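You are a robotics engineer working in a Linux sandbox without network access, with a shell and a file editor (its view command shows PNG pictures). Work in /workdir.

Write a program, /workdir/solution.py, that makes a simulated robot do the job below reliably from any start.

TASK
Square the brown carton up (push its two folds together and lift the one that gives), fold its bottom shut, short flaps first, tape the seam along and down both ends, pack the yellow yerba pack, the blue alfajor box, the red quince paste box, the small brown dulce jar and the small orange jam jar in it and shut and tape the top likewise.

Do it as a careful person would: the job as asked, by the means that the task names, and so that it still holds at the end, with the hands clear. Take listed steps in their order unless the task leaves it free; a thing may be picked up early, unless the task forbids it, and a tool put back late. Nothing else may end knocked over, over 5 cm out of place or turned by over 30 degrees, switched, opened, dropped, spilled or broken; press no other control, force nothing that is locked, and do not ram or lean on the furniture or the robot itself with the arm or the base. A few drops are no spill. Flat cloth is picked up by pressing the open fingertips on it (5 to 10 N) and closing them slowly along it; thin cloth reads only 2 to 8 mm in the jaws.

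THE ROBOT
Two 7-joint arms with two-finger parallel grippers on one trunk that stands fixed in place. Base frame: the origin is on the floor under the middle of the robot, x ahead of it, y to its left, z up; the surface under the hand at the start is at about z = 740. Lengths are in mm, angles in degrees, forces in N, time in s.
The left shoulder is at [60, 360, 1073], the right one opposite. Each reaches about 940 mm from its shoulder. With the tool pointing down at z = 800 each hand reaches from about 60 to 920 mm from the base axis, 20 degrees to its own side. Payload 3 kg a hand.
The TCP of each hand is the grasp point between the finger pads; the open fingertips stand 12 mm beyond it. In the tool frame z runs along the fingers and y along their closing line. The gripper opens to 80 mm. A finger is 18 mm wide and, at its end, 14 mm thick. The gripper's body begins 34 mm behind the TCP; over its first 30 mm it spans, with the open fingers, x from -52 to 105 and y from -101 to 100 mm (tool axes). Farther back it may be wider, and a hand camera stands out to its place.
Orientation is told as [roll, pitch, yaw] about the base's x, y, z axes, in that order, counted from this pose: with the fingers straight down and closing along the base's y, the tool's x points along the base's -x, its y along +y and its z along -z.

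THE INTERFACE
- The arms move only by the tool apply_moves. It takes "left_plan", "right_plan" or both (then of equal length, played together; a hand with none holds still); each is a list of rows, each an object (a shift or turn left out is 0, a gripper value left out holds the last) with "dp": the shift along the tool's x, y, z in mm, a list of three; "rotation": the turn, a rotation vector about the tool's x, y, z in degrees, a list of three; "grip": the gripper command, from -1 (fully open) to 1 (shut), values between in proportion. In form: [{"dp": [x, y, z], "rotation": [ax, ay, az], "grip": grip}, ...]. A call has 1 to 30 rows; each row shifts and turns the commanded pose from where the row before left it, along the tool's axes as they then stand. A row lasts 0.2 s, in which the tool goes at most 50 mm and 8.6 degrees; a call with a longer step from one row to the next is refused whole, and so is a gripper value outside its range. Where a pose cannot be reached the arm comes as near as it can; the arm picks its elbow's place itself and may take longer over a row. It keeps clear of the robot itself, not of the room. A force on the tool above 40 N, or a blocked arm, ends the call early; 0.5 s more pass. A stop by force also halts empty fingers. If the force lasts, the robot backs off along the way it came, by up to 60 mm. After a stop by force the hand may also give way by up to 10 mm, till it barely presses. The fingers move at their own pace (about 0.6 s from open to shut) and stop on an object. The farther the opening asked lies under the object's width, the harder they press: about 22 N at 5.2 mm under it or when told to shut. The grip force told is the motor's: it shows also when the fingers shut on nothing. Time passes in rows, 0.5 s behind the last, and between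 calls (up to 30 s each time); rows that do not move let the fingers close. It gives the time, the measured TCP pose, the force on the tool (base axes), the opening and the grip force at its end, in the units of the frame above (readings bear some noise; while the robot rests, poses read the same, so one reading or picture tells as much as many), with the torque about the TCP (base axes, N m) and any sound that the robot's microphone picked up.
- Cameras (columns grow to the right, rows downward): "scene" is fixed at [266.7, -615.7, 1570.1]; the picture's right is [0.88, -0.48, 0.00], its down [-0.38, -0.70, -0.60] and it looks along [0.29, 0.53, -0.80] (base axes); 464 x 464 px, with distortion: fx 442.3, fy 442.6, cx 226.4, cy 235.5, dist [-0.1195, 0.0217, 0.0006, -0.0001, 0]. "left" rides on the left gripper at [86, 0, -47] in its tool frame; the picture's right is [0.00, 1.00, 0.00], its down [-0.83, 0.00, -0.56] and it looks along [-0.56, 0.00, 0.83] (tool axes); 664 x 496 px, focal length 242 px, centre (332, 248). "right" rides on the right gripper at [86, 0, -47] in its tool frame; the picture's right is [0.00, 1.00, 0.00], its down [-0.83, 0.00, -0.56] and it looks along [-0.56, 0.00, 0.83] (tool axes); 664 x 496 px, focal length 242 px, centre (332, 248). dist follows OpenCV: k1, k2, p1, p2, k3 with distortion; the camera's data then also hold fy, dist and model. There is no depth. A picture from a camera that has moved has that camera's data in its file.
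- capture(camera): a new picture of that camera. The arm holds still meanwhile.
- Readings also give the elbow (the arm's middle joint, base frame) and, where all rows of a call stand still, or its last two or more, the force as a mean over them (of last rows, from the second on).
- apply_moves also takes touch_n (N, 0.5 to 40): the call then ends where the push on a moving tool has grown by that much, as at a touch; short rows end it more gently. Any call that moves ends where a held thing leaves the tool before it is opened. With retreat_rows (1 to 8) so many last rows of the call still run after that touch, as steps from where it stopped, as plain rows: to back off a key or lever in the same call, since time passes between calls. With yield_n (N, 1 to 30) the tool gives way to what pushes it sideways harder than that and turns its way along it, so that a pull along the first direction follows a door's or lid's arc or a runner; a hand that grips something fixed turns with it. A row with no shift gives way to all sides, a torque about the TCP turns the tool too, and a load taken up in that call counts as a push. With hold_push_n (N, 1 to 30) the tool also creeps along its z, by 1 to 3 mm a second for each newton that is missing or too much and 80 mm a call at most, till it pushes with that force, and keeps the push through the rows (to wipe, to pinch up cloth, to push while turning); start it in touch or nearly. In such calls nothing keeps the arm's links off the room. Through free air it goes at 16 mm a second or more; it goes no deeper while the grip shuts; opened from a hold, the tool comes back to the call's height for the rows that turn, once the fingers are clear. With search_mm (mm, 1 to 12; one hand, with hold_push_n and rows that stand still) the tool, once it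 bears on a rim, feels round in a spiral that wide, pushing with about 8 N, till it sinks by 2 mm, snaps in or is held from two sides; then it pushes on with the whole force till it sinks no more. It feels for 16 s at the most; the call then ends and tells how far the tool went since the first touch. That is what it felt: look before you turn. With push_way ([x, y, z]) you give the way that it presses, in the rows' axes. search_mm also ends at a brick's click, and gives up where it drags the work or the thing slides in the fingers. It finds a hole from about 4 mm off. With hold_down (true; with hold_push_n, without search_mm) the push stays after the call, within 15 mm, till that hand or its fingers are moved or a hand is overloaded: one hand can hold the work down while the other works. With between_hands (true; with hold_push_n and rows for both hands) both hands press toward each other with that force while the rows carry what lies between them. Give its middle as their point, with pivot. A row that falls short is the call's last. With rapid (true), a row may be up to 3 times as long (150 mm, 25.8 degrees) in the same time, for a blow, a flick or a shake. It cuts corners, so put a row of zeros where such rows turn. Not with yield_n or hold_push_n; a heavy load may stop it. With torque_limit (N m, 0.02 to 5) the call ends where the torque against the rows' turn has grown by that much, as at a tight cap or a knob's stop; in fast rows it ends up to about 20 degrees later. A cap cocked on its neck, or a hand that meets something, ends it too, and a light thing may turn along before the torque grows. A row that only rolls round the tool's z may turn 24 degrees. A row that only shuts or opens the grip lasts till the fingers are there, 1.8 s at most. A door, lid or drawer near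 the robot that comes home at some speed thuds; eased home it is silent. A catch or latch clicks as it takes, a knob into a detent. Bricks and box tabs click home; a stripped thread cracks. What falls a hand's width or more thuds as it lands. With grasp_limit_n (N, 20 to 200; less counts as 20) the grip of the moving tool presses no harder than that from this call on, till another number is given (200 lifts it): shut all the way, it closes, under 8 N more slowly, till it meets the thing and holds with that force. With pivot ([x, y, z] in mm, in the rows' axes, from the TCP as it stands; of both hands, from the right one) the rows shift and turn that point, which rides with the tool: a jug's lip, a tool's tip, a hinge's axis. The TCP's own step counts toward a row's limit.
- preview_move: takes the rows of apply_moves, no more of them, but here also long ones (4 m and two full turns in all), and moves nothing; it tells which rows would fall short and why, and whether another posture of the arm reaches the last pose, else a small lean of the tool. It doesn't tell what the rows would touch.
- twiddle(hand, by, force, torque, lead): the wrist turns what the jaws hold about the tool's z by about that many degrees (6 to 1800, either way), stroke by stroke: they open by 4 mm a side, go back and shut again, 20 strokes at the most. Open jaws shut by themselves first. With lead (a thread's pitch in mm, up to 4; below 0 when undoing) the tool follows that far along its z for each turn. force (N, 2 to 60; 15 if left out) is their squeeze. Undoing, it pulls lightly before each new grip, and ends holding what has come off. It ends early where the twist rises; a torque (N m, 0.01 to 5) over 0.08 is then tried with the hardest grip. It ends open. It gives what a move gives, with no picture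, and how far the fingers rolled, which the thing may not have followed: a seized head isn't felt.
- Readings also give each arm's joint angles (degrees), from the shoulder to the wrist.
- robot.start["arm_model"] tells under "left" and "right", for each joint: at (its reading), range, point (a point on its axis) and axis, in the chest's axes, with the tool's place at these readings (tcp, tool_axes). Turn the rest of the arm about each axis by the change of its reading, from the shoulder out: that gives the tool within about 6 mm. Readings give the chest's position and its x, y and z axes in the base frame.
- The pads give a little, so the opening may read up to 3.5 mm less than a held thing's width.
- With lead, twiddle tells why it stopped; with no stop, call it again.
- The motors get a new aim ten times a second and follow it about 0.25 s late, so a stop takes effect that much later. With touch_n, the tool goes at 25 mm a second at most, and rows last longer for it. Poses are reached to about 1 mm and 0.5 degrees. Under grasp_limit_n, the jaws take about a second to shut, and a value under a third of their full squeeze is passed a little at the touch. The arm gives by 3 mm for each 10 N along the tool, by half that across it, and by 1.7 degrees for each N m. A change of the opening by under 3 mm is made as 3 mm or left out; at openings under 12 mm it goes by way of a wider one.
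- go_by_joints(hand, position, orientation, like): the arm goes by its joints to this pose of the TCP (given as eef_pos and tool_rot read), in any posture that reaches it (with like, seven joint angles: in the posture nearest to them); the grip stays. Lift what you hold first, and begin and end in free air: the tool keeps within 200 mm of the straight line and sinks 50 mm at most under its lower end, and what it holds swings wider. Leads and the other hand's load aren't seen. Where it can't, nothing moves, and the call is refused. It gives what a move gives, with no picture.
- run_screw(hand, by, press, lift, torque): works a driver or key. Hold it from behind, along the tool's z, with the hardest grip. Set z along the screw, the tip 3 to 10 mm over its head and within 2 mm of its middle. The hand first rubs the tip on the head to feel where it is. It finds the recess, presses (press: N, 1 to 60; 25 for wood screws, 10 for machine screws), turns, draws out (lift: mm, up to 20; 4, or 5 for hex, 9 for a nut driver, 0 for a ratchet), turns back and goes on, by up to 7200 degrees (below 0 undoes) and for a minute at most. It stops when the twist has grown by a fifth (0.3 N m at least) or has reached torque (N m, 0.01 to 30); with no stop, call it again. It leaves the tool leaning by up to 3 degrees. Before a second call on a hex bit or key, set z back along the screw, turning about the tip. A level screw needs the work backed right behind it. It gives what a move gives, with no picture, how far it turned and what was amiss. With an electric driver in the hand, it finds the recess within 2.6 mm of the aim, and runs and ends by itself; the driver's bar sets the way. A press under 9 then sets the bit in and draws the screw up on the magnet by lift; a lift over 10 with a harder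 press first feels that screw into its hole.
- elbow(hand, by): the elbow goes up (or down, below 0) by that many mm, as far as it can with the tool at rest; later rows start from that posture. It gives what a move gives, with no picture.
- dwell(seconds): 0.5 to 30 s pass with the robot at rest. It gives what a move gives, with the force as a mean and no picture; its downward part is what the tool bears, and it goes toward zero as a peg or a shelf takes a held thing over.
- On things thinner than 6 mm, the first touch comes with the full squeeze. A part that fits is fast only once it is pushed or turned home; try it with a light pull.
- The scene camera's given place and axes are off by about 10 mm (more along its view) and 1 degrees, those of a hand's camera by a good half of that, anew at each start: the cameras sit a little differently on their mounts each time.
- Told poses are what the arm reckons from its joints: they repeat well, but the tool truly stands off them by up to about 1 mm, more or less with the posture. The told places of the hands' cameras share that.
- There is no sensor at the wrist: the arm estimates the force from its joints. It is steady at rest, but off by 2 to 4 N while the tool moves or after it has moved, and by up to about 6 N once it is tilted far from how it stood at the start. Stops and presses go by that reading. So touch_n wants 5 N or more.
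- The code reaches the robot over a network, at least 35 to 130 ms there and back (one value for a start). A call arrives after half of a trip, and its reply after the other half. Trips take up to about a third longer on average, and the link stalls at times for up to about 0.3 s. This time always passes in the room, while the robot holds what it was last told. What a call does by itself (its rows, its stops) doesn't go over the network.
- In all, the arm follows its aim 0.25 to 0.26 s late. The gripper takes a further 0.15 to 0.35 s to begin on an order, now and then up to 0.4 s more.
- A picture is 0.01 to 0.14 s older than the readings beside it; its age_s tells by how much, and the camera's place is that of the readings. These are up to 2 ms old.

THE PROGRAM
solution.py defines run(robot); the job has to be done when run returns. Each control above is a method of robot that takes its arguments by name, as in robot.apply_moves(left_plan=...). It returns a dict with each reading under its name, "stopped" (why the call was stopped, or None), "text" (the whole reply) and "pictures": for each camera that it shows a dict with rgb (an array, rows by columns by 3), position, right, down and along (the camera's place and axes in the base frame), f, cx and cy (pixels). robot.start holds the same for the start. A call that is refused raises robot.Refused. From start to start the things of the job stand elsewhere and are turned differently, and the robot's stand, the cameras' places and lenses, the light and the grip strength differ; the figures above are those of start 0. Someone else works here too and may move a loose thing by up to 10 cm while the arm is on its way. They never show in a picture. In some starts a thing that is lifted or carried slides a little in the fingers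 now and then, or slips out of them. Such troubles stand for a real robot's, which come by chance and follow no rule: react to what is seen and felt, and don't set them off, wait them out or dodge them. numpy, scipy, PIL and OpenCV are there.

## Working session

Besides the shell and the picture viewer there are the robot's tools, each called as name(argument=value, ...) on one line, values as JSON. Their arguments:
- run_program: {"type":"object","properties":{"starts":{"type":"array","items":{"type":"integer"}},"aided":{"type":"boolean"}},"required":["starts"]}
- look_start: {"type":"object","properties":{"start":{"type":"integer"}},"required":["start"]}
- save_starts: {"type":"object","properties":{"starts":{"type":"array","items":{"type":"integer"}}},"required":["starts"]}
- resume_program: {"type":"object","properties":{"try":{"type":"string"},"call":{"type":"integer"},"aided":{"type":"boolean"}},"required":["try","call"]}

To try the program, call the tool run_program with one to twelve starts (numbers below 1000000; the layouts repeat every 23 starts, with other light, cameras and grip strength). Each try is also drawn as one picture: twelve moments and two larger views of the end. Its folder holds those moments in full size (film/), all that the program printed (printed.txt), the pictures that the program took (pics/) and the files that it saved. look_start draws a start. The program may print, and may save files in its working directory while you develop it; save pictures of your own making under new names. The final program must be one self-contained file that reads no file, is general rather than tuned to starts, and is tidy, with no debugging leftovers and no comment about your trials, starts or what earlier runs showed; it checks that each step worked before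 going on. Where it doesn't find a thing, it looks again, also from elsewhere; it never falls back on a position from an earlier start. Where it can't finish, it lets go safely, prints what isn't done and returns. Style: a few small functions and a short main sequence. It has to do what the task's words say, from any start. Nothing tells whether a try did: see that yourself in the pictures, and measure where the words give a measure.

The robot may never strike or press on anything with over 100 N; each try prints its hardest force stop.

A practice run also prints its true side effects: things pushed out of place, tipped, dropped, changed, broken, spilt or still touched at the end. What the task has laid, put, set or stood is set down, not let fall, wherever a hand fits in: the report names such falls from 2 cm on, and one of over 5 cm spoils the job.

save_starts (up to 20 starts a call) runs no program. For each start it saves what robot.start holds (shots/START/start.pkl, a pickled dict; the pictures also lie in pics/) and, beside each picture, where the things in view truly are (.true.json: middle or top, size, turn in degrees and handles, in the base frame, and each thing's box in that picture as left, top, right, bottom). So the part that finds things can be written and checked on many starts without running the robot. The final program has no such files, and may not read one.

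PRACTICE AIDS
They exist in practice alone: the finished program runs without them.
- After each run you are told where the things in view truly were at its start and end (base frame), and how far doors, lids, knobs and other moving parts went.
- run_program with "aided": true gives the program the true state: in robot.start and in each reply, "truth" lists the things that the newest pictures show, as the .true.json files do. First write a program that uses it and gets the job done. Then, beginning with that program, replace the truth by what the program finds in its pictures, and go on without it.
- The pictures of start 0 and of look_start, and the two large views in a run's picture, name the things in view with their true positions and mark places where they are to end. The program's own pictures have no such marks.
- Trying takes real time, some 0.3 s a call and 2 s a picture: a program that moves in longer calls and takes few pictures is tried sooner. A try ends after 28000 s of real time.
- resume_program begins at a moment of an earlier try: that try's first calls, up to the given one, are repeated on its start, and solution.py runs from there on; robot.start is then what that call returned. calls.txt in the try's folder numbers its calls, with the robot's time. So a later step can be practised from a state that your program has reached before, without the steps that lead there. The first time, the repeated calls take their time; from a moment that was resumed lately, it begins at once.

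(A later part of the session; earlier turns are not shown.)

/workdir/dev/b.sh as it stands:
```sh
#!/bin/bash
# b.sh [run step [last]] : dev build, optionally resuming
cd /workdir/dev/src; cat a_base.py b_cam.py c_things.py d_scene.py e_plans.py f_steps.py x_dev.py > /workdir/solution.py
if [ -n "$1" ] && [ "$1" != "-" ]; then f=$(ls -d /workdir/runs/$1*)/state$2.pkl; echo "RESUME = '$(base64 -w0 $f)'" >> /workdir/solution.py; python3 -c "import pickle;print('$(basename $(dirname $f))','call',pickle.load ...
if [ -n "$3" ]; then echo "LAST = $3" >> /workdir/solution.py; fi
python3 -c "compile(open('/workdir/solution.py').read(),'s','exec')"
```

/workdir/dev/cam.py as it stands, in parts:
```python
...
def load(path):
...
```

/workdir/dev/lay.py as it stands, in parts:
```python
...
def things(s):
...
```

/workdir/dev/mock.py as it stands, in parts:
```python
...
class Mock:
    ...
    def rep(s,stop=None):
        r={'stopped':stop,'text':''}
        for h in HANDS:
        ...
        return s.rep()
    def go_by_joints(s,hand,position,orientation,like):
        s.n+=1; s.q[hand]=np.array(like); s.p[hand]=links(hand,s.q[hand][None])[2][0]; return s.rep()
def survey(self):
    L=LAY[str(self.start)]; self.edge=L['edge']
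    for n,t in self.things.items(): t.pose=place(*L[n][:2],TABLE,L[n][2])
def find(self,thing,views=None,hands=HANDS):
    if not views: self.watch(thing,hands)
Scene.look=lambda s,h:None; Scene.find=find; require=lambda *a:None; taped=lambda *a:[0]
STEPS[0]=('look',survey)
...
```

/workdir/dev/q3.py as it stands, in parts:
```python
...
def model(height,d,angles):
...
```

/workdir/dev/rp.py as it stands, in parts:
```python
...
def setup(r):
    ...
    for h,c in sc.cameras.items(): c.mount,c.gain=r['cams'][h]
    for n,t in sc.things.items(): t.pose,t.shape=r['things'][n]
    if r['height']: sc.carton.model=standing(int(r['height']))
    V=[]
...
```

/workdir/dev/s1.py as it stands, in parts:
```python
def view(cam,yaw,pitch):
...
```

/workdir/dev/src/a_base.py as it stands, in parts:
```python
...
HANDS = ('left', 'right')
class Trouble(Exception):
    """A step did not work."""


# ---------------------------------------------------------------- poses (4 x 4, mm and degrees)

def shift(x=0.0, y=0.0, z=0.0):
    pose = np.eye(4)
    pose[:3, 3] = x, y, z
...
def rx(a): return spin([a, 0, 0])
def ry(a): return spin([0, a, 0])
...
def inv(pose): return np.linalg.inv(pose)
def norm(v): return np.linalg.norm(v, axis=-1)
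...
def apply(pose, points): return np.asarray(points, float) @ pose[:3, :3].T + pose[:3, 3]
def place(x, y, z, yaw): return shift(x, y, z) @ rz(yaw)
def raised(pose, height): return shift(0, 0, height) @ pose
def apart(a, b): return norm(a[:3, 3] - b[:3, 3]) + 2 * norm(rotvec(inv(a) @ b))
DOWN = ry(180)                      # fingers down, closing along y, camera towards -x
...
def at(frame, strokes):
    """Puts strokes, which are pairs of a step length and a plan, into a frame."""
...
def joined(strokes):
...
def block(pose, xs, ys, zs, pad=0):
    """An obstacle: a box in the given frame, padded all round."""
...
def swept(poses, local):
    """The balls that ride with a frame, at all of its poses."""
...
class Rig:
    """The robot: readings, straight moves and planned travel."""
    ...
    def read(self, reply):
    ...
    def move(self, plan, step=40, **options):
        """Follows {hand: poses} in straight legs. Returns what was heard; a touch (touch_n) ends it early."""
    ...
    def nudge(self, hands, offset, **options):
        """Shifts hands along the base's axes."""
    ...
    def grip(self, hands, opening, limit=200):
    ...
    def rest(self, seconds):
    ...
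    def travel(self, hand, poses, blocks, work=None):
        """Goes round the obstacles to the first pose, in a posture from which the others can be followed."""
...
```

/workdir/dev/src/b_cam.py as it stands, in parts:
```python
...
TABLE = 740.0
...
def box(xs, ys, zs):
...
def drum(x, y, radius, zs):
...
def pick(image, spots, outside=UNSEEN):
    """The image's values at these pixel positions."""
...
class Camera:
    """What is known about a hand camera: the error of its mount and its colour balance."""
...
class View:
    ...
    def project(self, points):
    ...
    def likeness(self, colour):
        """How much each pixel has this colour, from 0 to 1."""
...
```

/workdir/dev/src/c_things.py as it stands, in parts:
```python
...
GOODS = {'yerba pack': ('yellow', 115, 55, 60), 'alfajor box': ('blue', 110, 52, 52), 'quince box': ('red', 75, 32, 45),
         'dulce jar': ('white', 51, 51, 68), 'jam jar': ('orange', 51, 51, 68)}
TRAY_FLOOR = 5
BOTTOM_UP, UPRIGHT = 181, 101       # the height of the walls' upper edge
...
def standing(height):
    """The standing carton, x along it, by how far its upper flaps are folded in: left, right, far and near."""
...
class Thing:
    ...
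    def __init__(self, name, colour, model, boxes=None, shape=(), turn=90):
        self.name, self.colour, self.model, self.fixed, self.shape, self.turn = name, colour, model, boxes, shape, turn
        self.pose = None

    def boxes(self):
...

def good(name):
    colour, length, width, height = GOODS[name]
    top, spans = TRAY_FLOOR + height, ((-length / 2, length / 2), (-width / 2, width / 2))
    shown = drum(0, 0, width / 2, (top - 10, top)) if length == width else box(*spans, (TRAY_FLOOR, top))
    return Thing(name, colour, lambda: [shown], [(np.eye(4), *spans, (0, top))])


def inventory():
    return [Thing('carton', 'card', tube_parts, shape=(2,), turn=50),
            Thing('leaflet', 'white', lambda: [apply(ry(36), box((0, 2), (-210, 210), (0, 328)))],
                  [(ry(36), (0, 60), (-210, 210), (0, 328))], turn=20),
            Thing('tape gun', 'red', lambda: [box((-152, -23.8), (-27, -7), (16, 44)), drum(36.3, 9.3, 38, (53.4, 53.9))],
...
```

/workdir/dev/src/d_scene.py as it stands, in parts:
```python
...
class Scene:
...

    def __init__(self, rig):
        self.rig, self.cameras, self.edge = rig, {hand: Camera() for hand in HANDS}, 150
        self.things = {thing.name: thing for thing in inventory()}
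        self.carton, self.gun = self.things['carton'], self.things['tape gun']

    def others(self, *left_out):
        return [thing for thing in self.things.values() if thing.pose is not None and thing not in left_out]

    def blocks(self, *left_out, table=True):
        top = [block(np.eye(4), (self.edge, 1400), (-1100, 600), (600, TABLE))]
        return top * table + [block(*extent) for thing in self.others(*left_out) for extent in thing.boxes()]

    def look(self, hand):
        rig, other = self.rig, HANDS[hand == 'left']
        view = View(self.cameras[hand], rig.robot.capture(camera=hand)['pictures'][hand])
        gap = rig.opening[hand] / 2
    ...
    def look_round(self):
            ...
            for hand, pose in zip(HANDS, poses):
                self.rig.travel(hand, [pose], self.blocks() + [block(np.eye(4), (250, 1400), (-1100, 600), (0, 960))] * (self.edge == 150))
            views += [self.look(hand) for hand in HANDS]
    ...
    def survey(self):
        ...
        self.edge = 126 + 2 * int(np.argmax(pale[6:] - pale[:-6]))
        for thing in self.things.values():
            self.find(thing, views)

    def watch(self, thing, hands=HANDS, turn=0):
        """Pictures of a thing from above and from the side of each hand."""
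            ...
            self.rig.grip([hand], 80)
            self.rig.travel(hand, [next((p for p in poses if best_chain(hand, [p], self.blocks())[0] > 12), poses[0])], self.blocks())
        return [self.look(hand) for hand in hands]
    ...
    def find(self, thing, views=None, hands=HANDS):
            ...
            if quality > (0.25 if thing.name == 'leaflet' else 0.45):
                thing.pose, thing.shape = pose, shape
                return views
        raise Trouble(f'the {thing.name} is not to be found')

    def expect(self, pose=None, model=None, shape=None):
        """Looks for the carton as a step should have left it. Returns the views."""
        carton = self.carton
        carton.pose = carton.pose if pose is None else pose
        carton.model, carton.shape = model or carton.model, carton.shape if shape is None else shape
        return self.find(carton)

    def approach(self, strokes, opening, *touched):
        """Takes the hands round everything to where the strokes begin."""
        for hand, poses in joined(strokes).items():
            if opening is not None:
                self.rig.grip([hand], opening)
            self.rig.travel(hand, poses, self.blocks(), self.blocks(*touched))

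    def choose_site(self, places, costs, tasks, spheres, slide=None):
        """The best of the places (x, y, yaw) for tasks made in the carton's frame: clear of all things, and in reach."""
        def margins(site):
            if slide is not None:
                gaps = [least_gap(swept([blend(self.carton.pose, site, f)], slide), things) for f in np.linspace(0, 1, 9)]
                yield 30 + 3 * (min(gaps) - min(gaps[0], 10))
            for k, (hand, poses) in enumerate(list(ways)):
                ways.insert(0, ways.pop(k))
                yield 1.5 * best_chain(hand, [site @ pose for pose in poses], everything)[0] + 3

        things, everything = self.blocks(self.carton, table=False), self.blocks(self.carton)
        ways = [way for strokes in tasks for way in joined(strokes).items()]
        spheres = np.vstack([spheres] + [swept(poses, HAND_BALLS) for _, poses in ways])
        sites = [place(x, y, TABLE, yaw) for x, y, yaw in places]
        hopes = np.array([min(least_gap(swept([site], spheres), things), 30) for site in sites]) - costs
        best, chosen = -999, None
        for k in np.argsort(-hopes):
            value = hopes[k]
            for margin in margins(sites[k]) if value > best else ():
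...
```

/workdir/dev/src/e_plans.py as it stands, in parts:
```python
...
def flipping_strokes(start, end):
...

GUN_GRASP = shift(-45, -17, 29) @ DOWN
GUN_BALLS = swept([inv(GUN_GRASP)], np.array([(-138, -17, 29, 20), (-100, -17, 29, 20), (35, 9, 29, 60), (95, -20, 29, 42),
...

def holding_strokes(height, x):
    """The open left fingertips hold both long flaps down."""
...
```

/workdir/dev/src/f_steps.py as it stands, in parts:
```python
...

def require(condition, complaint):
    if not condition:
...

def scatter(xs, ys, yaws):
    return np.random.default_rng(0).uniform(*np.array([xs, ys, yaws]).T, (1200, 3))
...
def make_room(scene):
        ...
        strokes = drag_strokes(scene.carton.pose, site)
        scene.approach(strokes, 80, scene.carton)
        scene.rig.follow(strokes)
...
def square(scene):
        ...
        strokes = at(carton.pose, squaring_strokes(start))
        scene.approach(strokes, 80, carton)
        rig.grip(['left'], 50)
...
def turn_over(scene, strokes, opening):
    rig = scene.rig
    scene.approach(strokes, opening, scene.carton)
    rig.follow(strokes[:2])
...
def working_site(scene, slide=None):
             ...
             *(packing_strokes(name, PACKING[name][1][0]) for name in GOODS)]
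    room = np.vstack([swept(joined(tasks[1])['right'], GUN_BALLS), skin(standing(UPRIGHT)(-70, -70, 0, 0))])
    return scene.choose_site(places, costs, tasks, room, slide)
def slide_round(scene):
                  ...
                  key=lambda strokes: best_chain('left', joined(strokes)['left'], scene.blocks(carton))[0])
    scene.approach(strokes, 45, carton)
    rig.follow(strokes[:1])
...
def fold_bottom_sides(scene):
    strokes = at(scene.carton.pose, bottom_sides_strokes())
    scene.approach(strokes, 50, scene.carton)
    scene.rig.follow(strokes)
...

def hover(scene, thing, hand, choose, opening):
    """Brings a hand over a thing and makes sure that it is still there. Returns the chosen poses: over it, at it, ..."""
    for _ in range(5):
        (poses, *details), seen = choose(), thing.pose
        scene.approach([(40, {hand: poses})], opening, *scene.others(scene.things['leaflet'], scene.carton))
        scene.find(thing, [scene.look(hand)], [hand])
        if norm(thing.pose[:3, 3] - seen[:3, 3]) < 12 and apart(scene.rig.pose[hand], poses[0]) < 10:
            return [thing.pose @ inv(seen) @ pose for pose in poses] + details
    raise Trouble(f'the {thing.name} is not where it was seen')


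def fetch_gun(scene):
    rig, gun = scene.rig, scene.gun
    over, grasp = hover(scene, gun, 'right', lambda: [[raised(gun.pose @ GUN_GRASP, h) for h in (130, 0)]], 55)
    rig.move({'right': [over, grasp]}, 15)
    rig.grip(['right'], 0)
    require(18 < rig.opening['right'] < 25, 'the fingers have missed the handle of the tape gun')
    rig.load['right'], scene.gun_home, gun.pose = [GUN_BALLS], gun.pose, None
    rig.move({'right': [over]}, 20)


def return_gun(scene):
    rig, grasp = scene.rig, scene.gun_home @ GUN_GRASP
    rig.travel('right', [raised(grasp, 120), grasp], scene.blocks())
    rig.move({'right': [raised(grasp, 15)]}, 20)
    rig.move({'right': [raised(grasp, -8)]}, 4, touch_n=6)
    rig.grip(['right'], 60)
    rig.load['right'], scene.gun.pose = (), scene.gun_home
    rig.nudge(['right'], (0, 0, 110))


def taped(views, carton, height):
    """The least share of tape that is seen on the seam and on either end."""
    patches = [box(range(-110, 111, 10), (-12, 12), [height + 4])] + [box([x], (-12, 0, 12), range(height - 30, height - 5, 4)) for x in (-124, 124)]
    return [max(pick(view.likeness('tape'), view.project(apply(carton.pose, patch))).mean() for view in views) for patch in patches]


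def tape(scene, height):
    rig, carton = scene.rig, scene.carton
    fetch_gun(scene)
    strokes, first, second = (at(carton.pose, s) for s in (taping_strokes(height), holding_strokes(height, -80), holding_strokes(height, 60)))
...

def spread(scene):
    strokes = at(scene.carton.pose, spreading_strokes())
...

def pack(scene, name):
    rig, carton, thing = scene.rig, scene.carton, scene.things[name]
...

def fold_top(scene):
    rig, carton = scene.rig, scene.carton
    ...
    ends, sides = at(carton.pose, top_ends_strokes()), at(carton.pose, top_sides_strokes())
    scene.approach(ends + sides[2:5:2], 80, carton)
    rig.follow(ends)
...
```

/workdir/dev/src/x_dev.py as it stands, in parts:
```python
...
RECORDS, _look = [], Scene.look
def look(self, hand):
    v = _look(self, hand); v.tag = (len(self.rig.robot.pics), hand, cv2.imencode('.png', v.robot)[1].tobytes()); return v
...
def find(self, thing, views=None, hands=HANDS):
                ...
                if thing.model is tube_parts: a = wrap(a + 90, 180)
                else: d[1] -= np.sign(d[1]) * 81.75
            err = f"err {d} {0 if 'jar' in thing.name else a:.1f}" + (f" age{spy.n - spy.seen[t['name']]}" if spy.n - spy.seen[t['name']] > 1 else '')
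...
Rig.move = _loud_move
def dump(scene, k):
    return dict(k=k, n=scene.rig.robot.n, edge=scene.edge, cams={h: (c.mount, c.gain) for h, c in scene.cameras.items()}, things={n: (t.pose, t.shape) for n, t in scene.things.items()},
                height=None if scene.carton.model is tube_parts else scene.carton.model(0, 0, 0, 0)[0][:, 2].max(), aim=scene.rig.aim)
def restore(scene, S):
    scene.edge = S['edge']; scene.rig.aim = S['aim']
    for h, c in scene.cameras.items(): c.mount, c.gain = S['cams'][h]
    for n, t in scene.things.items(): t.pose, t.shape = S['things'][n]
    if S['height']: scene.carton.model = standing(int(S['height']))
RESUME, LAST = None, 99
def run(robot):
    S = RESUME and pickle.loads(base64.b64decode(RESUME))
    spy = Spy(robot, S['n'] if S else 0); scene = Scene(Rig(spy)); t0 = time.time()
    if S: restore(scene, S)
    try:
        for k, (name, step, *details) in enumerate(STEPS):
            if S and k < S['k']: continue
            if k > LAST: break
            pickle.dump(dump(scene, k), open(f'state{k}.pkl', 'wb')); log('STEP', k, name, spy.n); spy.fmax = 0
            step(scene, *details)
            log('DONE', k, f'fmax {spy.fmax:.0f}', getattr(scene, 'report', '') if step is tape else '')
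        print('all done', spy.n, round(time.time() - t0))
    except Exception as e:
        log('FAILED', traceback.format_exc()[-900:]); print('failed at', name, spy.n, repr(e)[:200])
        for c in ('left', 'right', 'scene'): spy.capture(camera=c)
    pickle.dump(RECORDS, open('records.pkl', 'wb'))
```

View /workdir/dev/a.png

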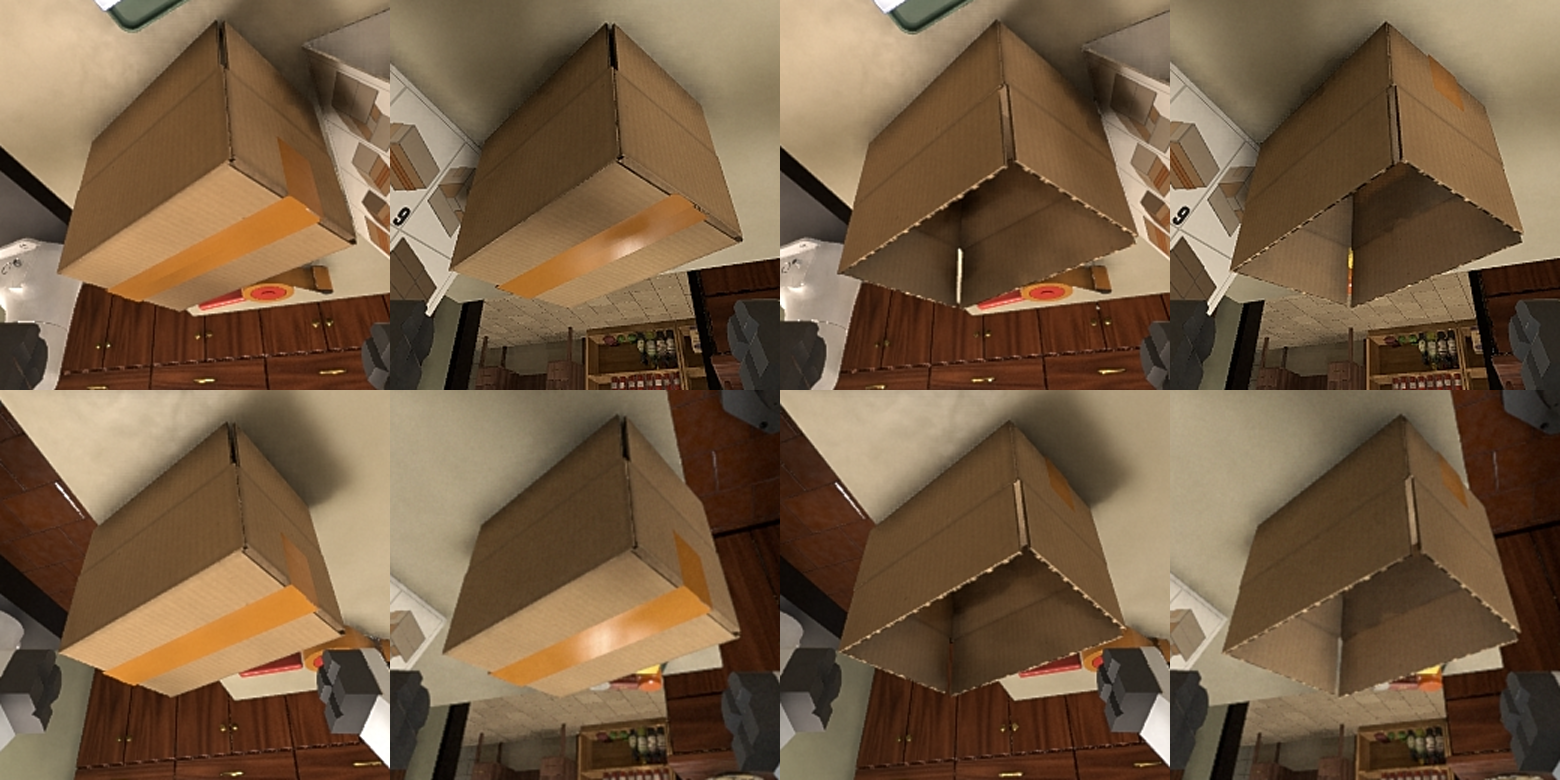

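```bash
cd /workdir/dev; mkdir -p bak068 && cp src/*.py bak068/; python3 - <<'E'
def sub(p, pairs):
    s=open('src/'+p).read()
    for a,b in pairs:
        assert s.count(a)==1,(p,a,s.count(a)); s=s.replace(a,b)
    open('src/'+p,'w').write(s)
def between(p,a,b,new):
    s=open('src/'+p).read(); i=s.index(a); j=s.index(b,i) if b else len(s); open('src/'+p,'w').write(s[:i]+new+s[j:])

between('c_things.py','def good(name):','def inventory','''def good(name):
    colour, length, width, height = GOODS[name]
    top, half = TRAY_FLOOR + height, np.array([[-length, length], [-width, width]]) / 2
    if length > width:
        shown = box(*half - [-0.7, 0.7], (TRAY_FLOOR + 1, top - 1))
    else:
        shown = drum(0, 0, width / 2 - 1, (top - (4 if colour == 'white' else 28), top - 2.5))
    return Thing(name, colour, lambda: [shown], [(np.eye(4), *half, (0, top))])


''')
sub('c_things.py',[("        self.pose = None\n","        self.pose, self.on_table = None, False\n")])

between('d_scene.py','    def __init__(self, rig):','    def look(self','''    def __init__(self, rig):
        self.rig, self.cameras = rig, {hand: Camera() for hand in HANDS}
        self.things = {thing.name: thing for thing in inventory()}
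        self.carton, self.gun = self.things['carton'], self.things['tape gun']
        self.edge, self.top = 200, TABLE + 220      # until it is surveyed, the table counts as full
        self.held = {}                              # hand: the thing and where the hand took it

    def others(self, *left_out):
        return [thing for thing in self.things.values() if thing.on_table and thing not in left_out]

    def blocks(self, *left_out, table=True):
        top = [block(np.eye(4), (self.edge, 1400), (-1100, 600), (600, self.top))]
        return top * table + [block(*extent) for thing in self.others(*left_out) for extent in thing.boxes()]

''')
sub('d_scene.py',[("self.blocks() + [block(np.eye(4), (250, 1400), (-1100, 600), (0, 960))] * (self.edge == 150))","self.blocks())"),
 ("self.edge, self.top = 200,","self.edge, self.top = 250,"),
 ("""        for thing in self.things.values():
            self.find(thing, views)
""","""        for thing in self.things.values():
            self.find(thing, views)
        self.top = TABLE
"""),
 ("thing.pose, thing.shape = pose, shape\n","thing.pose, thing.shape, thing.on_table = pose, shape, True\n")])
between('d_scene.py','    def expect(','    def choose_site','''    def expect(self, pose=None, model=None, shape=None):
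        """Looks for the carton as a step should have left it. Returns the views."""
        carton = self.carton
        before = carton.pose, carton.model, carton.shape
        carton.pose, carton.model, carton.shape = (old if new is None else new for old, new in zip(before, (pose, model, shape)))
        try:
            return self.find(carton)
        except Trouble:
            carton.pose, carton.model, carton.shape = before
            raise

    def approach(self, strokes, opening, *touched):
        """Takes the hands round everything to where the strokes begin."""
        for hand, poses in joined(strokes).items():
            if opening is not None:
                self.rig.grip([hand], opening)
            self.rig.travel(hand, poses, self.blocks(), self.blocks(*touched))

    def reach(self, strokes, opening):
        """Approaches the carton, and makes sure that it has not been moved meanwhile."""
        carton, seen = self.carton, self.carton.pose
        self.approach(strokes, opening, carton)
        views = [self.look(hand) for hand in HANDS]
        pose, _, quality = self.spot(carton, views, False)
        if quality < 0.4:
            pose, _, quality = self.spot(carton, views, True)
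        if quality > 0.4 and apart(pose, seen) > 12:
            self.find(carton)
            require(apart(carton.pose, seen) < 8, 'the carton has been moved')
            self.approach(strokes, opening, carton)

''')
sub('a_base.py',[('''    """A step did not work."""
''','''    """A step did not work."""


def require(condition, complaint):
    if not condition:
        raise Trouble(complaint)
''')])
between('e_plans.py','GUN_GRASP =','def holding_strokes','''# the hand leans so that the handle lies against its camera; the roll's weight would turn the gun in the fingers otherwise
GUN_GRASP = shift(-45, -17, 29) @ ry(-19) @ DOWN
GUN_BALLS = np.array([(-138, -17, 29, 20), (-100, -17, 29, 20), (35, 9, 29, 60), (95, -20, 29, 42), (135, -42, 29, 36)], float)


def taping_strokes(height, press=0):
    """The gun's roller goes up the far end, along the seam and down the near end, where the blade cuts the tape."""
    def gun(*stations):
        return {'right': [shift(x, 0, height + 3.75 + z) @ ry(90 - tilt) @ rx(90) @ shift(-141.5, 50.5, -29) @ GUN_GRASP
                          for x, z, tilt in stations]}
    return [(20, gun((150, 40, 0), (150, -44, 0))), (3, gun((127 - press, -44, 0))), (5, gun((127 - press, -10, 0))),
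            (3, gun((127, 0, 0), (127, 15, 0), (121, 15, 0), (114, 9.5, 0))), (8, gun((40, 9.5, 0))),
            (8, gun((-110, 9.5, 36))), (4, gun((-124, 10, 44), (-145, 8, 55), (-144, -9, 55), (-125, -11, 55), (-125, -40, 55))),
            (4, gun((-127, -40, 48), (-128, -40, 39))), (10, gun((-165, -40, 39), (-175, 30, 39)))]


''')
between('f_steps.py','def require(','def scatter','')
s=open('src/f_steps.py').read()
for a in ("scene.approach(strokes, 80, scene.carton)","scene.approach(strokes, 80, carton)","scene.approach(strokes, opening, scene.carton)","scene.approach(strokes, 45, carton)","scene.approach(strokes, 50, scene.carton)","scene.approach(ends + sides[2:5:2], 80, carton)"):
    assert a in s,a; s=s.replace(a,a.replace('approach','reach').replace(', scene.carton)',')').replace(', carton)',')'))
s=s.replace("swept(joined(tasks[1])['right'], GUN_BALLS)","swept([pose @ inv(GUN_GRASP) for pose in joined(tasks[1])['right']], GUN_BALLS)")
open('src/f_steps.py','w').write(s)
between('f_steps.py','def hover(','def spread(','''def hover(scene, thing, hand, choose, opening):
    """Brings a hand over a thing and makes sure that it is still there. Returns the chosen poses: over it, at it, ..."""
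    for _ in range(5):
        (poses, *details), seen = choose(), thing.pose
        scene.approach([(40, {hand: poses})], opening, *scene.others(scene.things['leaflet'], scene.carton))
        scene.find(thing, [scene.look(hand)], [hand])
        if norm(thing.pose[:3, 3] - seen[:3, 3]) < 12 and apart(scene.rig.pose[hand], poses[0]) < 10:
            return [thing.pose @ inv(seen) @ pose for pose in poses], *details
    raise Trouble(f'the {thing.name} is not where it was seen')


def pick_up(scene, thing, hand, poses, width, body, limit):
    """Follows the poses, and shuts the fingers on the thing at the last but one."""
    rig, grasp = scene.rig, poses[-2]
    rig.move({hand: poses[:-1]}, 18)
    rig.grip([hand], 0, limit)
    require(abs(rig.opening[hand] - width) < 6, f'the fingers have missed the {thing.name}')
    scene.held[hand], thing.on_table = (thing, grasp), False
    rig.load[hand] = [swept([inv(grasp) @ thing.pose], body)]
    rig.move({hand: poses[-1:]}, 20)


def release(scene, hand):
    rig = scene.rig
    rig.grip([hand], rig.opening[hand] + (10 if hand == 'left' else 35))
    scene.held.pop(hand)
    rig.load[hand] = ()


def put_back(scene, hand):
    """Sets the held thing down where it was taken from."""
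    rig, (thing, grasp) = scene.rig, scene.held[hand]
    rig.travel(hand, [raised(grasp, 120), grasp], scene.blocks())
    rig.move({hand: [raised(grasp, 15)]}, 20)
    rig.move({hand: [raised(grasp, -8)]}, 4, touch_n=6)
    release(scene, hand)
    thing.on_table = True
    rig.nudge([hand], (0, 0, 110))


def fetch_gun(scene):
    def choose():
        return [[gun.pose @ shift(-45, -17, 160) @ DOWN, *(raised(gun.pose @ GUN_GRASP, h) for h in (60, 0, 130))]]
    gun = scene.gun
    pick_up(scene, gun, 'right', *hover(scene, gun, 'right', choose, 55), 21, GUN_BALLS, 200)


def tape_shares(views, pose, height):
    """How much tape is seen on the seam and on the near and the far end."""
    patches = [box(range(-110, 111, 10), (-10, 10), [height + 4])]
    patches += [box([x], (-10, 0, 10), range(height - 26, height - 5, 4)) for x in (-124, 124)]
    return np.max([[pick(view.likeness('tape'), view.project(apply(pose, patch))).mean() for patch in patches] for view in views], 0)


def tape(scene, height):
    rig, carton = scene.rig, scene.carton
    fetch_gun(scene)
    strokes, first, second = (at(carton.pose, s) for s in (taping_strokes(height), holding_strokes(height, -80), holding_strokes(height, 60)))
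    scene.reach(first, 80)
    rig.follow(first[:2])
    scene.approach(strokes, None, carton)
    require(any('rip' in rig.follow(at(carton.pose, taping_strokes(height, press)[:3])) for press in (0, 4, 8)), 'the tape does not stick')
    rig.follow(strokes[3:5] + first[2:] + at(carton.pose, [(25, {'left': [shift(-60, 190, height + 110) @ DOWN]})]) + strokes[5:6])
    scene.approach(second, 80, carton)
    rig.follow(second[:2] + strokes[6:] + second[2:])
    put_back(scene, 'right')
    views = scene.expect(shape=(90, 90, 90, 90))
    require(min(carton.shape[:2]) > 78, 'the tape does not hold the flaps shut')
    require(min(tape_shares(views, carton.pose, height)) > 0.55, 'the tape does not reach down both ends')


def flip(scene):
    carton = scene.carton
    site = working_site(scene)
    turn_over(scene, flipping_strokes(carton.pose, site), 50)
    views = scene.expect(site, standing(UPRIGHT), (0, 0, 0, 0))
    if tape_shares(views, carton.pose, BOTTOM_UP)[0] > 0.7:
        carton.model, carton.shape = standing(BOTTOM_UP), (90, 90, 90, 90)
        raise Trouble('the carton is still bottom up')


''')
between('f_steps.py','def pack(','def fold_top','''def seen_inside(views, pose, name):
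    """How well the best patch in the carton shows the top of this good."""
    colour, _, width, height = GOODS[name]
    patches = box(range(-100, 101, 5), range(-60, 61, 5), [3.5 + height])[:, None] + drum(0, 0, width / 2 - 8, [0])
    return max(pick(view.likeness(colour), view.project(apply(pose, patches))).mean(1).max() for view in views)


def pack(scene, name):
    rig, carton, thing = scene.rig, scene.carton, scene.things[name]
    _, length, width, height = GOODS[name]
    poses, hold = hover(scene, thing, 'left', lambda: choose_grasp(scene, thing), width + 18)
    body = np.array([(side * (length - width) / 2, 0, TRAY_FLOOR + height / 2, 40) for side in (-1, 0, 1)])
    pick_up(scene, thing, 'left', poses, width - 2, body, 20)
    strokes = at(carton.pose, packing_strokes(name, hold))
    scene.approach(strokes, None, carton)
    rig.follow(strokes[:1])
    rig.move(strokes[1][1], 3, touch_n=6)
    require(rig.opening['left'] > width - 10, f'the {name} has left the fingers')
    release(scene, 'left')
    rig.move({'left': [rig.aim['left'] @ shift(0, 0, -25)]}, 15)
    rig.follow(strokes[2:3])
    if PACKING[name][2]:
        rig.grip(['left'], 0)
        rig.follow(at(carton.pose, shoving_strokes(name, hold[2])))
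        for share in (0.5, 1, 0.5):
            rig.grip(['left'], share * PACKING[name][3])
    rig.follow(strokes[3:])
    rig.grip(['left'], 80)
    views = [scene.look(hand) for hand in HANDS]
    scene.find(carton, views)
    require(seen_inside(views[:1], carton.pose, name) > 0.55, f'the {name} is not in the carton')


''')
between('f_steps.py','def run(robot):',None,'''def let_go(scene):
    """Puts back what the hands still hold, and takes them up from the work."""
    rig = scene.rig
    rig.rest(1)
    for hand in HANDS:
        if hand in scene.held and rig.opening[hand] < 10:
            release(scene, hand)
        if hand not in scene.held:
            rig.grip([hand], max(rig.opening[hand], 30))
            rig.move({hand: [rig.pose[hand] @ shift(0, 0, -20)]}, 10)
    for hand in HANDS:
        rig.nudge([hand], (0, 0, np.clip(TABLE + 300 - rig.pose[hand][2, 3], 0, 200)), step=15)
    for hand in list(scene.held):
        put_back(scene, hand)


def succeeds(scene, name, step, *details):
    """Tries a step up to four times, with a new look at the carton after each failure."""
    for attempt in range(4):
        try:
            if attempt and scene.carton.on_table:
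                scene.expect()
            step(scene, *details)
            return True
        except Trouble as trouble:
            print(f'Trying to {name}: {trouble}.')
        try:
            let_go(scene)
        except Trouble as trouble:
            print(f'Letting go: {trouble}.')
    return False


def run(robot):
    scene = Scene(Rig(robot))
    for k, step in enumerate(STEPS):
        if not succeeds(scene, *step):
            print('Not done:', ', '.join(name for name, *_ in STEPS[k:]))
            return
    print('The carton is packed and taped.')
''')
# harness
between('x_dev.py','def dump(',None,'''def dump(scene, k):
    return dict(k=k, n=scene.rig.robot.n, edge=scene.edge, cams={h: (c.mount, c.gain) for h, c in scene.cameras.items()}, things={n: (t.pose if t.on_table or n == 'carton' else None, t.shape) for n, t in scene.things.items()},
                last={n: t.pose for n, t in scene.things.items()}, height=None if scene.carton.model is tube_parts else scene.carton.model(0, 0, 0, 0)[0][:, 2].max(), aim=scene.rig.aim)
def restore(scene, S):
    scene.edge, scene.top = S['edge'], TABLE; scene.rig.aim = S['aim']
    for h, c in scene.cameras.items(): c.mount, c.gain = S['cams'][h]
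    for n, t in scene.things.items(): t.pose, t.shape = S['things'][n]; t.on_table = t.pose is not None
    if S['height']: scene.carton.model = standing(int(S['height']))
def logged(f):
    def g(*a):
        r = f(*a); log('V', f.__name__, np.round(r, 2).tolist()); return r
    return g
tape_shares, seen_inside = logged(tape_shares), logged(seen_inside)
def in_hand(rig):
    spy = rig.robot; spy.capture(camera='right'); t = spy.T['red tape gun']; G = inv(rig.pose['right'] @ inv(GUN_GRASP))
    log('G', spy.n, apply(G, t['centre']) - [0, 0, 29], apply(G, t['handles'][0]) - [-93, -17, 29], 'grip', spy.last.get('right_grip_force'))
_follow = Rig.follow
def follow(self, strokes):
    heard = _follow(self, strokes)
    if len(self.load['right']) and any('right' in plan for _, plan in strokes): in_hand(self)
    return heard
Rig.follow = follow
_reach = Scene.reach
def reach(self, *a):
    self.qs = []; _reach(self, *a); log('R', self.qs)
Scene.reach = reach
RESUME, LAST = None, 99
def run(robot):
    S = RESUME and pickle.loads(base64.b64decode(RESUME))
    spy = Spy(robot, S['n'] if S else 0); scene = Scene(Rig(spy)); t0 = time.time()
    if S: restore(scene, S)
    def loud(step):
        def f(*a):
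            try: step(*a)
            except Trouble as e: log('RETRY', spy.n, e); raise
        return f
    try:
        for k, (name, step, *details) in enumerate(STEPS):
            if S and k < S['k']: continue
            if k > LAST: break
            pickle.dump(dump(scene, k), open(f'state{k}.pkl', 'wb')); log('STEP', k, name, spy.n); spy.fmax = 0
            require(succeeds(scene, name, loud(step), *details), 'gave up')
            log('DONE', k, f'fmax {spy.fmax:.0f}')
        print('all done', spy.n, round(time.time() - t0))
    except Exception as e:
        log('FAILED', '' if isinstance(e, Trouble) else traceback.format_exc()[-900:]); print('failed at', name, spy.n, repr(e)[:200])
        for c in ('left', 'right', 'scene'): spy.capture(camera=c)
    pickle.dump(RECORDS, open('records.pkl', 'wb'))
''')
sub('x_dev.py',[("else: d[1] -= np.sign(d[1]) * 81.75","""else:
                    w = [apply(inv(thing.pose), spy.T[n]['centre'])[:2] for n in ('brown carton', 'brown carton back wall', 'brown carton left wall', 'brown carton right wall') if spy.n - spy.seen.get(n, -9) < 2]
                    d = np.mean([p - np.sign(p) * ([0, 81.75] if abs(p[1]) > abs(p[0]) else [121.75, 0]) for p in w], 0) if w else d""")])
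sub('../mock.py',[("t.pose=place(*L[n][:2],TABLE,L[n][2])","t.pose=place(*L[n][:2],TABLE,L[n][2]); t.on_table=True; self.top=TABLE"),
 ("taped=lambda *a:[0]","tape_shares=lambda *a:[0]; seen_inside=lambda *a:1; Scene.spot=lambda s,t,v,a:(t.pose,t.shape,1)"),
 ("    def go_by_joints(","    def dwell(s,seconds): return s.rep()\n    def go_by_joints("),("r={'stopped':stop,'text':''}","r={'stopped':stop,'text':'heard rip'}")])
sub('../rp.py',[("t.pose,t.shape=r['things'][n]\n","t.pose,t.shape=r['things'][n]; t.on_table=t.pose is not None; t.pose=r.get('last',{}).get(n,t.pose)\n")])
E
(python3 mock.py 0 1 3 4 8 9 > m1.txt 2>&1 & python3 mock.py 2 5 6 7 10 11 > m2.txt 2>&1; wait); cat m1.txt m2.txt | cut -c1-420
```

```text
0 298 [ 521. -183.  -34.]  (458 -129 -12) g26 m[14,17] 2s  (458 -129 -12) g26 m[14,17] 2s  (512 -193 91) g37 m[35,21] 1s  (554 -160 24) g23 m[16,15,14,46,17,54,35,21,29,29,29,25] 17s  (554 -160 24) g23 m[16,15,14,46,17,54,35,21,29,29,29,25] 17sThe carton is packed and taped.
 calls 537 47s
1 496 [ 747. -172.  -22.]  (675 -173 -13) g30 m[25,38] 2s  (675 -173 -13) g30 m[25,38] 2s  (632 -183 95) g31 m[27,21] 2s  (600 -160 18) g33 m[11,9,27,54,18,60,11,17,21,21,21,21] 31s  (600 -160 18) g33 m[11,9,27,54,18,60,11,17,21,21,21,21] 30sThe carton is packed and taped.
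 calls 517 73s
3 400 [ 610. -235.    0.]  (630 -238 -19) g15 m[16,33] 2s  (630 -238 -19) g15 m[16,33] 2s  (551 -256 85) g32 m[27,29] 1s  (530 -246 22) g7 m[18,18,8,38,10,49,5,21,29,25,29,21] 5s  (530 -246 22) g7 m[18,18,8,38,10,49,5,21,29,25,29,21] 5sThe carton is packed and taped.
 calls 482 21s
4 496 [ 619. -287.   24.]  (589 -263 7) g34 m[41,38] 2s  (589 -263 7) g34 m[41,38] 2s  (607 -165 100) g32 m[31,21] 1s  (600 -160 18) g52 m[11,9,27,54,18,60,11,17,21,21,21,21] 37s  (600 -160 18) g52 m[11,9,27,54,18,60,11,17,21,21,21,21] 35sThe carton is packed and taped.
 calls 474 82s
8 348 [ 495. -171.    1.]  (446 -138 -0) g38 m[18,29] 2s  (446 -138 -0) g38 m[18,29] 2s  (490 -156 78) g34 m[19,18] 2s  (587 -163 23) g18 m[13,16,18,52,18,61,21,21,25,21,25,21] 8s  (587 -163 23) g18 m[13,16,18,52,18,61,21,21,25,21,25,21] 8sThe carton is packed and taped.
 calls 484 27s
9 202 [ 413. -165.   11.]  (449 -136 12) g12 m[21,19] 2s  (449 -136 12) g12 m[21,19] 2s  (453 -235 95) g26 m[27,20] 2s  (472 -182 26) g-0 m[13,11,1,30,2,39,47,33,37,37,41,37] 9s  (472 -182 26) g-0 m[13,11,1,30,2,39,47,33,37,37,41,37] 10sThe carton is packed and taped.
 calls 522 32s
2 348 [ 560. -235.    0.]  (528 -216 -4) g30 m[29,45] 2s  (528 -216 -4) g30 m[29,45] 2s  (544 -255 71) g37 m[19,21] 1s  (551 -192 21) g26 m[15,14,17,43,15,52,24,21,25,25,29,21] 23s  (551 -192 21) g26 m[15,14,17,43,15,52,24,21,25,25,29,21] 23sThe carton is packed and taped.
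 calls 493 56s
5 448 [ 598. -124.   12.]  (594 -82 19) g33 m[34,25] 2s  (594 -82 19) g33 m[34,25] 2s  (584 -158 85) g39 m[27,29] 1s  (576 -138 26) g23 m[13,17,16,52,18,61,34,21,25,25,29,25] 12s  (576 -138 26) g23 m[13,17,16,52,18,61,34,21,25,25,29,25] 12sThe carton is packed and taped.
 calls 483 35s
6 398 [ 606. -113.  -13.]  (503 -161 -20) g29 m[16,15] 2s  (503 -161 -20) g29 m[16,15] 2s  (548 -155 73) g31 m[23,19] 2s  (571 -152 25) g24 m[18,16,16,50,18,59,32,21,25,25,29,25] 7s  (571 -152 25) g24 m[18,16,16,50,18,59,32,21,25,25,29,25] 6sThe carton is packed and taped.
 calls 519 27s
7 446 [ 621. -280.    4.]  (560 -235 3) g33 m[38,42] 2s  (560 -235 3) g33 m[38,42] 2s  (597 -240 71) g25 m[11,25] 2s  (556 -201 22) g25 m[18,16,15,44,15,53,18,21,25,25,29,21] 15s  (556 -201 22) g25 m[18,16,15,44,15,53,18,21,25,25,29,21] 14sThe carton is packed and taped.
 calls 487 40s
10 346 [ 499. -237.   27.]  (464 -219 -0) g33 m[19,34] 2s  (464 -219 -0) g33 m[19,34] 2s  (636 -247 88) g33 m[19,25] 2s  (524 -198 22) g21 m[15,12,12,38,10,47,31,21,29,29,29,25] 23s  (524 -198 22) g21 m[15,12,12,38,10,47,31,21,29,29,29,25] 23sThe carton is packed and taped.
 calls 489 57s
11 448 [ 736. -260.   -1.]  (577 -252 -1) g40 m[40,46] 2s  (577 -252 -1) g40 m[40,46] 2s  (554 -238 99) g29 m[29,21] 2s  (559 -199 22) g37 m[18,17,16,45,15,54,17,21,25,25,29,21] 20s  (559 -199 22) g37 m[18,17,16,45,15,54,17,21,25,25,29,21] 19sThe carton is packed and taped.
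 calls 491 49s
```

```bash
cd /workdir/dev; ./b.sh 068_start0 6 6
```

```text
068_start0 call 236
```

resume_program(try="068_start0", call=236, aided=true)

```text
start 0: the program ran to its end; ended at 889 s after 360 calls; force stops 0; side effects: none; picture: runs/070_start0/film.png
truly, at the start (base frame, mm): brown carton middle [521.0, -183.0, 742.0], turned -124.0 degrees; yellow yerba pack middle [627.0, 173.0, 775.0], turned 76.0 degrees; brown carton inside top [484.0, -158.0, 823.0], turned -124.0 degrees; blue alfajor box middle [538.0, 196.0, 771.0], turned 76.0 degrees; red quince paste box middle [758.0, 140.0, 767.0], turned 76.0 degrees; small brown dulce jar middle [687.0, 104.0, 779.0], turned 76.0 degrees; small orange jam jar middle [712.0, 205.0, 779.0], turned 76.0 degrees; green parts tray middle [640.0, 170.0, 746.0], turned 76.0 degrees; brown carton left top flap middle [616.0, -198.0, 748.0], turned to 0.0 degrees (shut 90.0, open 0.0); brown carton front top flap middle [597.0, -233.0, 742.0], turned to 0.0 degrees (shut 90.0, open 0.0); brown carton left wall middle [543.0, -149.0, 748.0], turned to 2.0 degrees (shut 90.0, open 0.0); brown carton back top flap middle [508.0, -366.0, 751.0], turned to 0.0 degrees (shut 90.0, open 0.0); brown carton back wall middle [432.0, -316.0, 751.0], turned to 178.0 degrees (shut 90.0, open 0.0); carton leaflet middle [813.0, -251.0, 873.0], turned -93.0 degrees; brown carton left bottom flap middle [471.0, -101.0, 748.0], turned to 0.0 degrees (shut 90.0, open 0.0); brown carton front bottom flap middle [445.0, -132.0, 742.0], turned to 0.0 degrees (shut 90.0, open 0.0)
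truly, at the end (base frame, mm): brown carton middle [510.0, -71.0, 871.0], turned -156.0 degrees; yellow yerba pack middle [627.0, 173.0, 775.0], turned 76.0 degrees; brown carton inside top [543.0, -146.0, 916.0], turned -156.0 degrees; blue alfajor box middle [538.0, 196.0, 771.0], turned 76.0 degrees; red quince paste box middle [758.0, 140.0, 767.0], turned 76.0 degrees; small brown dulce jar middle [687.0, 104.0, 779.0], turned 76.0 degrees; small orange jam jar middle [712.0, 205.0, 779.0], turned 76.0 degrees; brown carton right bottom flap middle [468.0, -180.0, 918.0], turned to 90.0 degrees (shut 90.0, open 0.0); brown carton left bottom flap middle [615.0, -113.0, 918.0], turned to 90.0 degrees (shut 90.0, open 0.0); brown carton back bottom flap middle [557.0, -185.0, 922.0], turned to 90.2 degrees (shut 90.0, open 0.0); brown carton front bottom flap middle [526.0, -108.0, 922.0], turned to 90.3 degrees (shut 90.0, open 0.0); brown carton left wall middle [653.0, -97.0, 871.0], turned to 88.8 degrees (shut 90.0, open 0.0); brown carton right wall middle [430.0, -196.0, 871.0], turned to 88.8 degrees (shut 90.0, open 0.0); brown carton back wall middle [574.0, -222.0, 871.0], turned to 91.2 degrees (shut 90.0, open 0.0); brown carton left top flap middle [653.0, -97.0, 784.0], turned to 0.0 degrees (shut 90.0, open 0.0); brown carton right top flap middle [430.0, -196.0, 784.0], turned to -0.0 degrees (shut 90.0, open 0.0)
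truly, parts that move: brown carton left top flap turns from 90 (shut) to 0 (open) degrees: 0 at the start, 0 to 0 on the way, 0 at the end; brown carton front top flap turns from 90 (shut) to 0 (open) degrees: 0 at the start, -0.5 to 1.5 on the way, -0.2 at the end; brown carton left wall turns from 90 (shut) to 0 (open) degrees: 2 at the start, 2 to 134.1 on the way, 88.8 at the end; brown carton back top flap turns from 90 (shut) to 0 (open) degrees: 0 at the start, -0.1 to 2.3 on the way, 1.6 at the end; brown carton back wall turns from 90 (shut) to 0 (open) degrees: 178 at the start, 45.9 to 178 on the way, 91.2 at the end; brown carton left bottom flap turns from 90 (shut) to 0 (open) degrees: 0 at the start, 0 to 163.3 on the way, 90 at the end; brown carton front bottom flap turns from 90 (shut) to 0 (open) degrees: 0 at the start, -0.1 to 90.3 on the way, 90.3 at the end; brown carton right top flap turns from 90 (shut) to 0 (open) degrees: -0 at the start, -0 to -0 on the way, -0 at the end
Trying to tape the bottom: the tape does not reach down both ends.
Trying to tape the bottom: the tape does not reach down both ends.
Trying to tape the bottom: the tape does not reach down both ends.
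Trying to tape the bottom: the tape does not reach down both ends.
failed at tape the bottom 593 Trouble('gave up')
```

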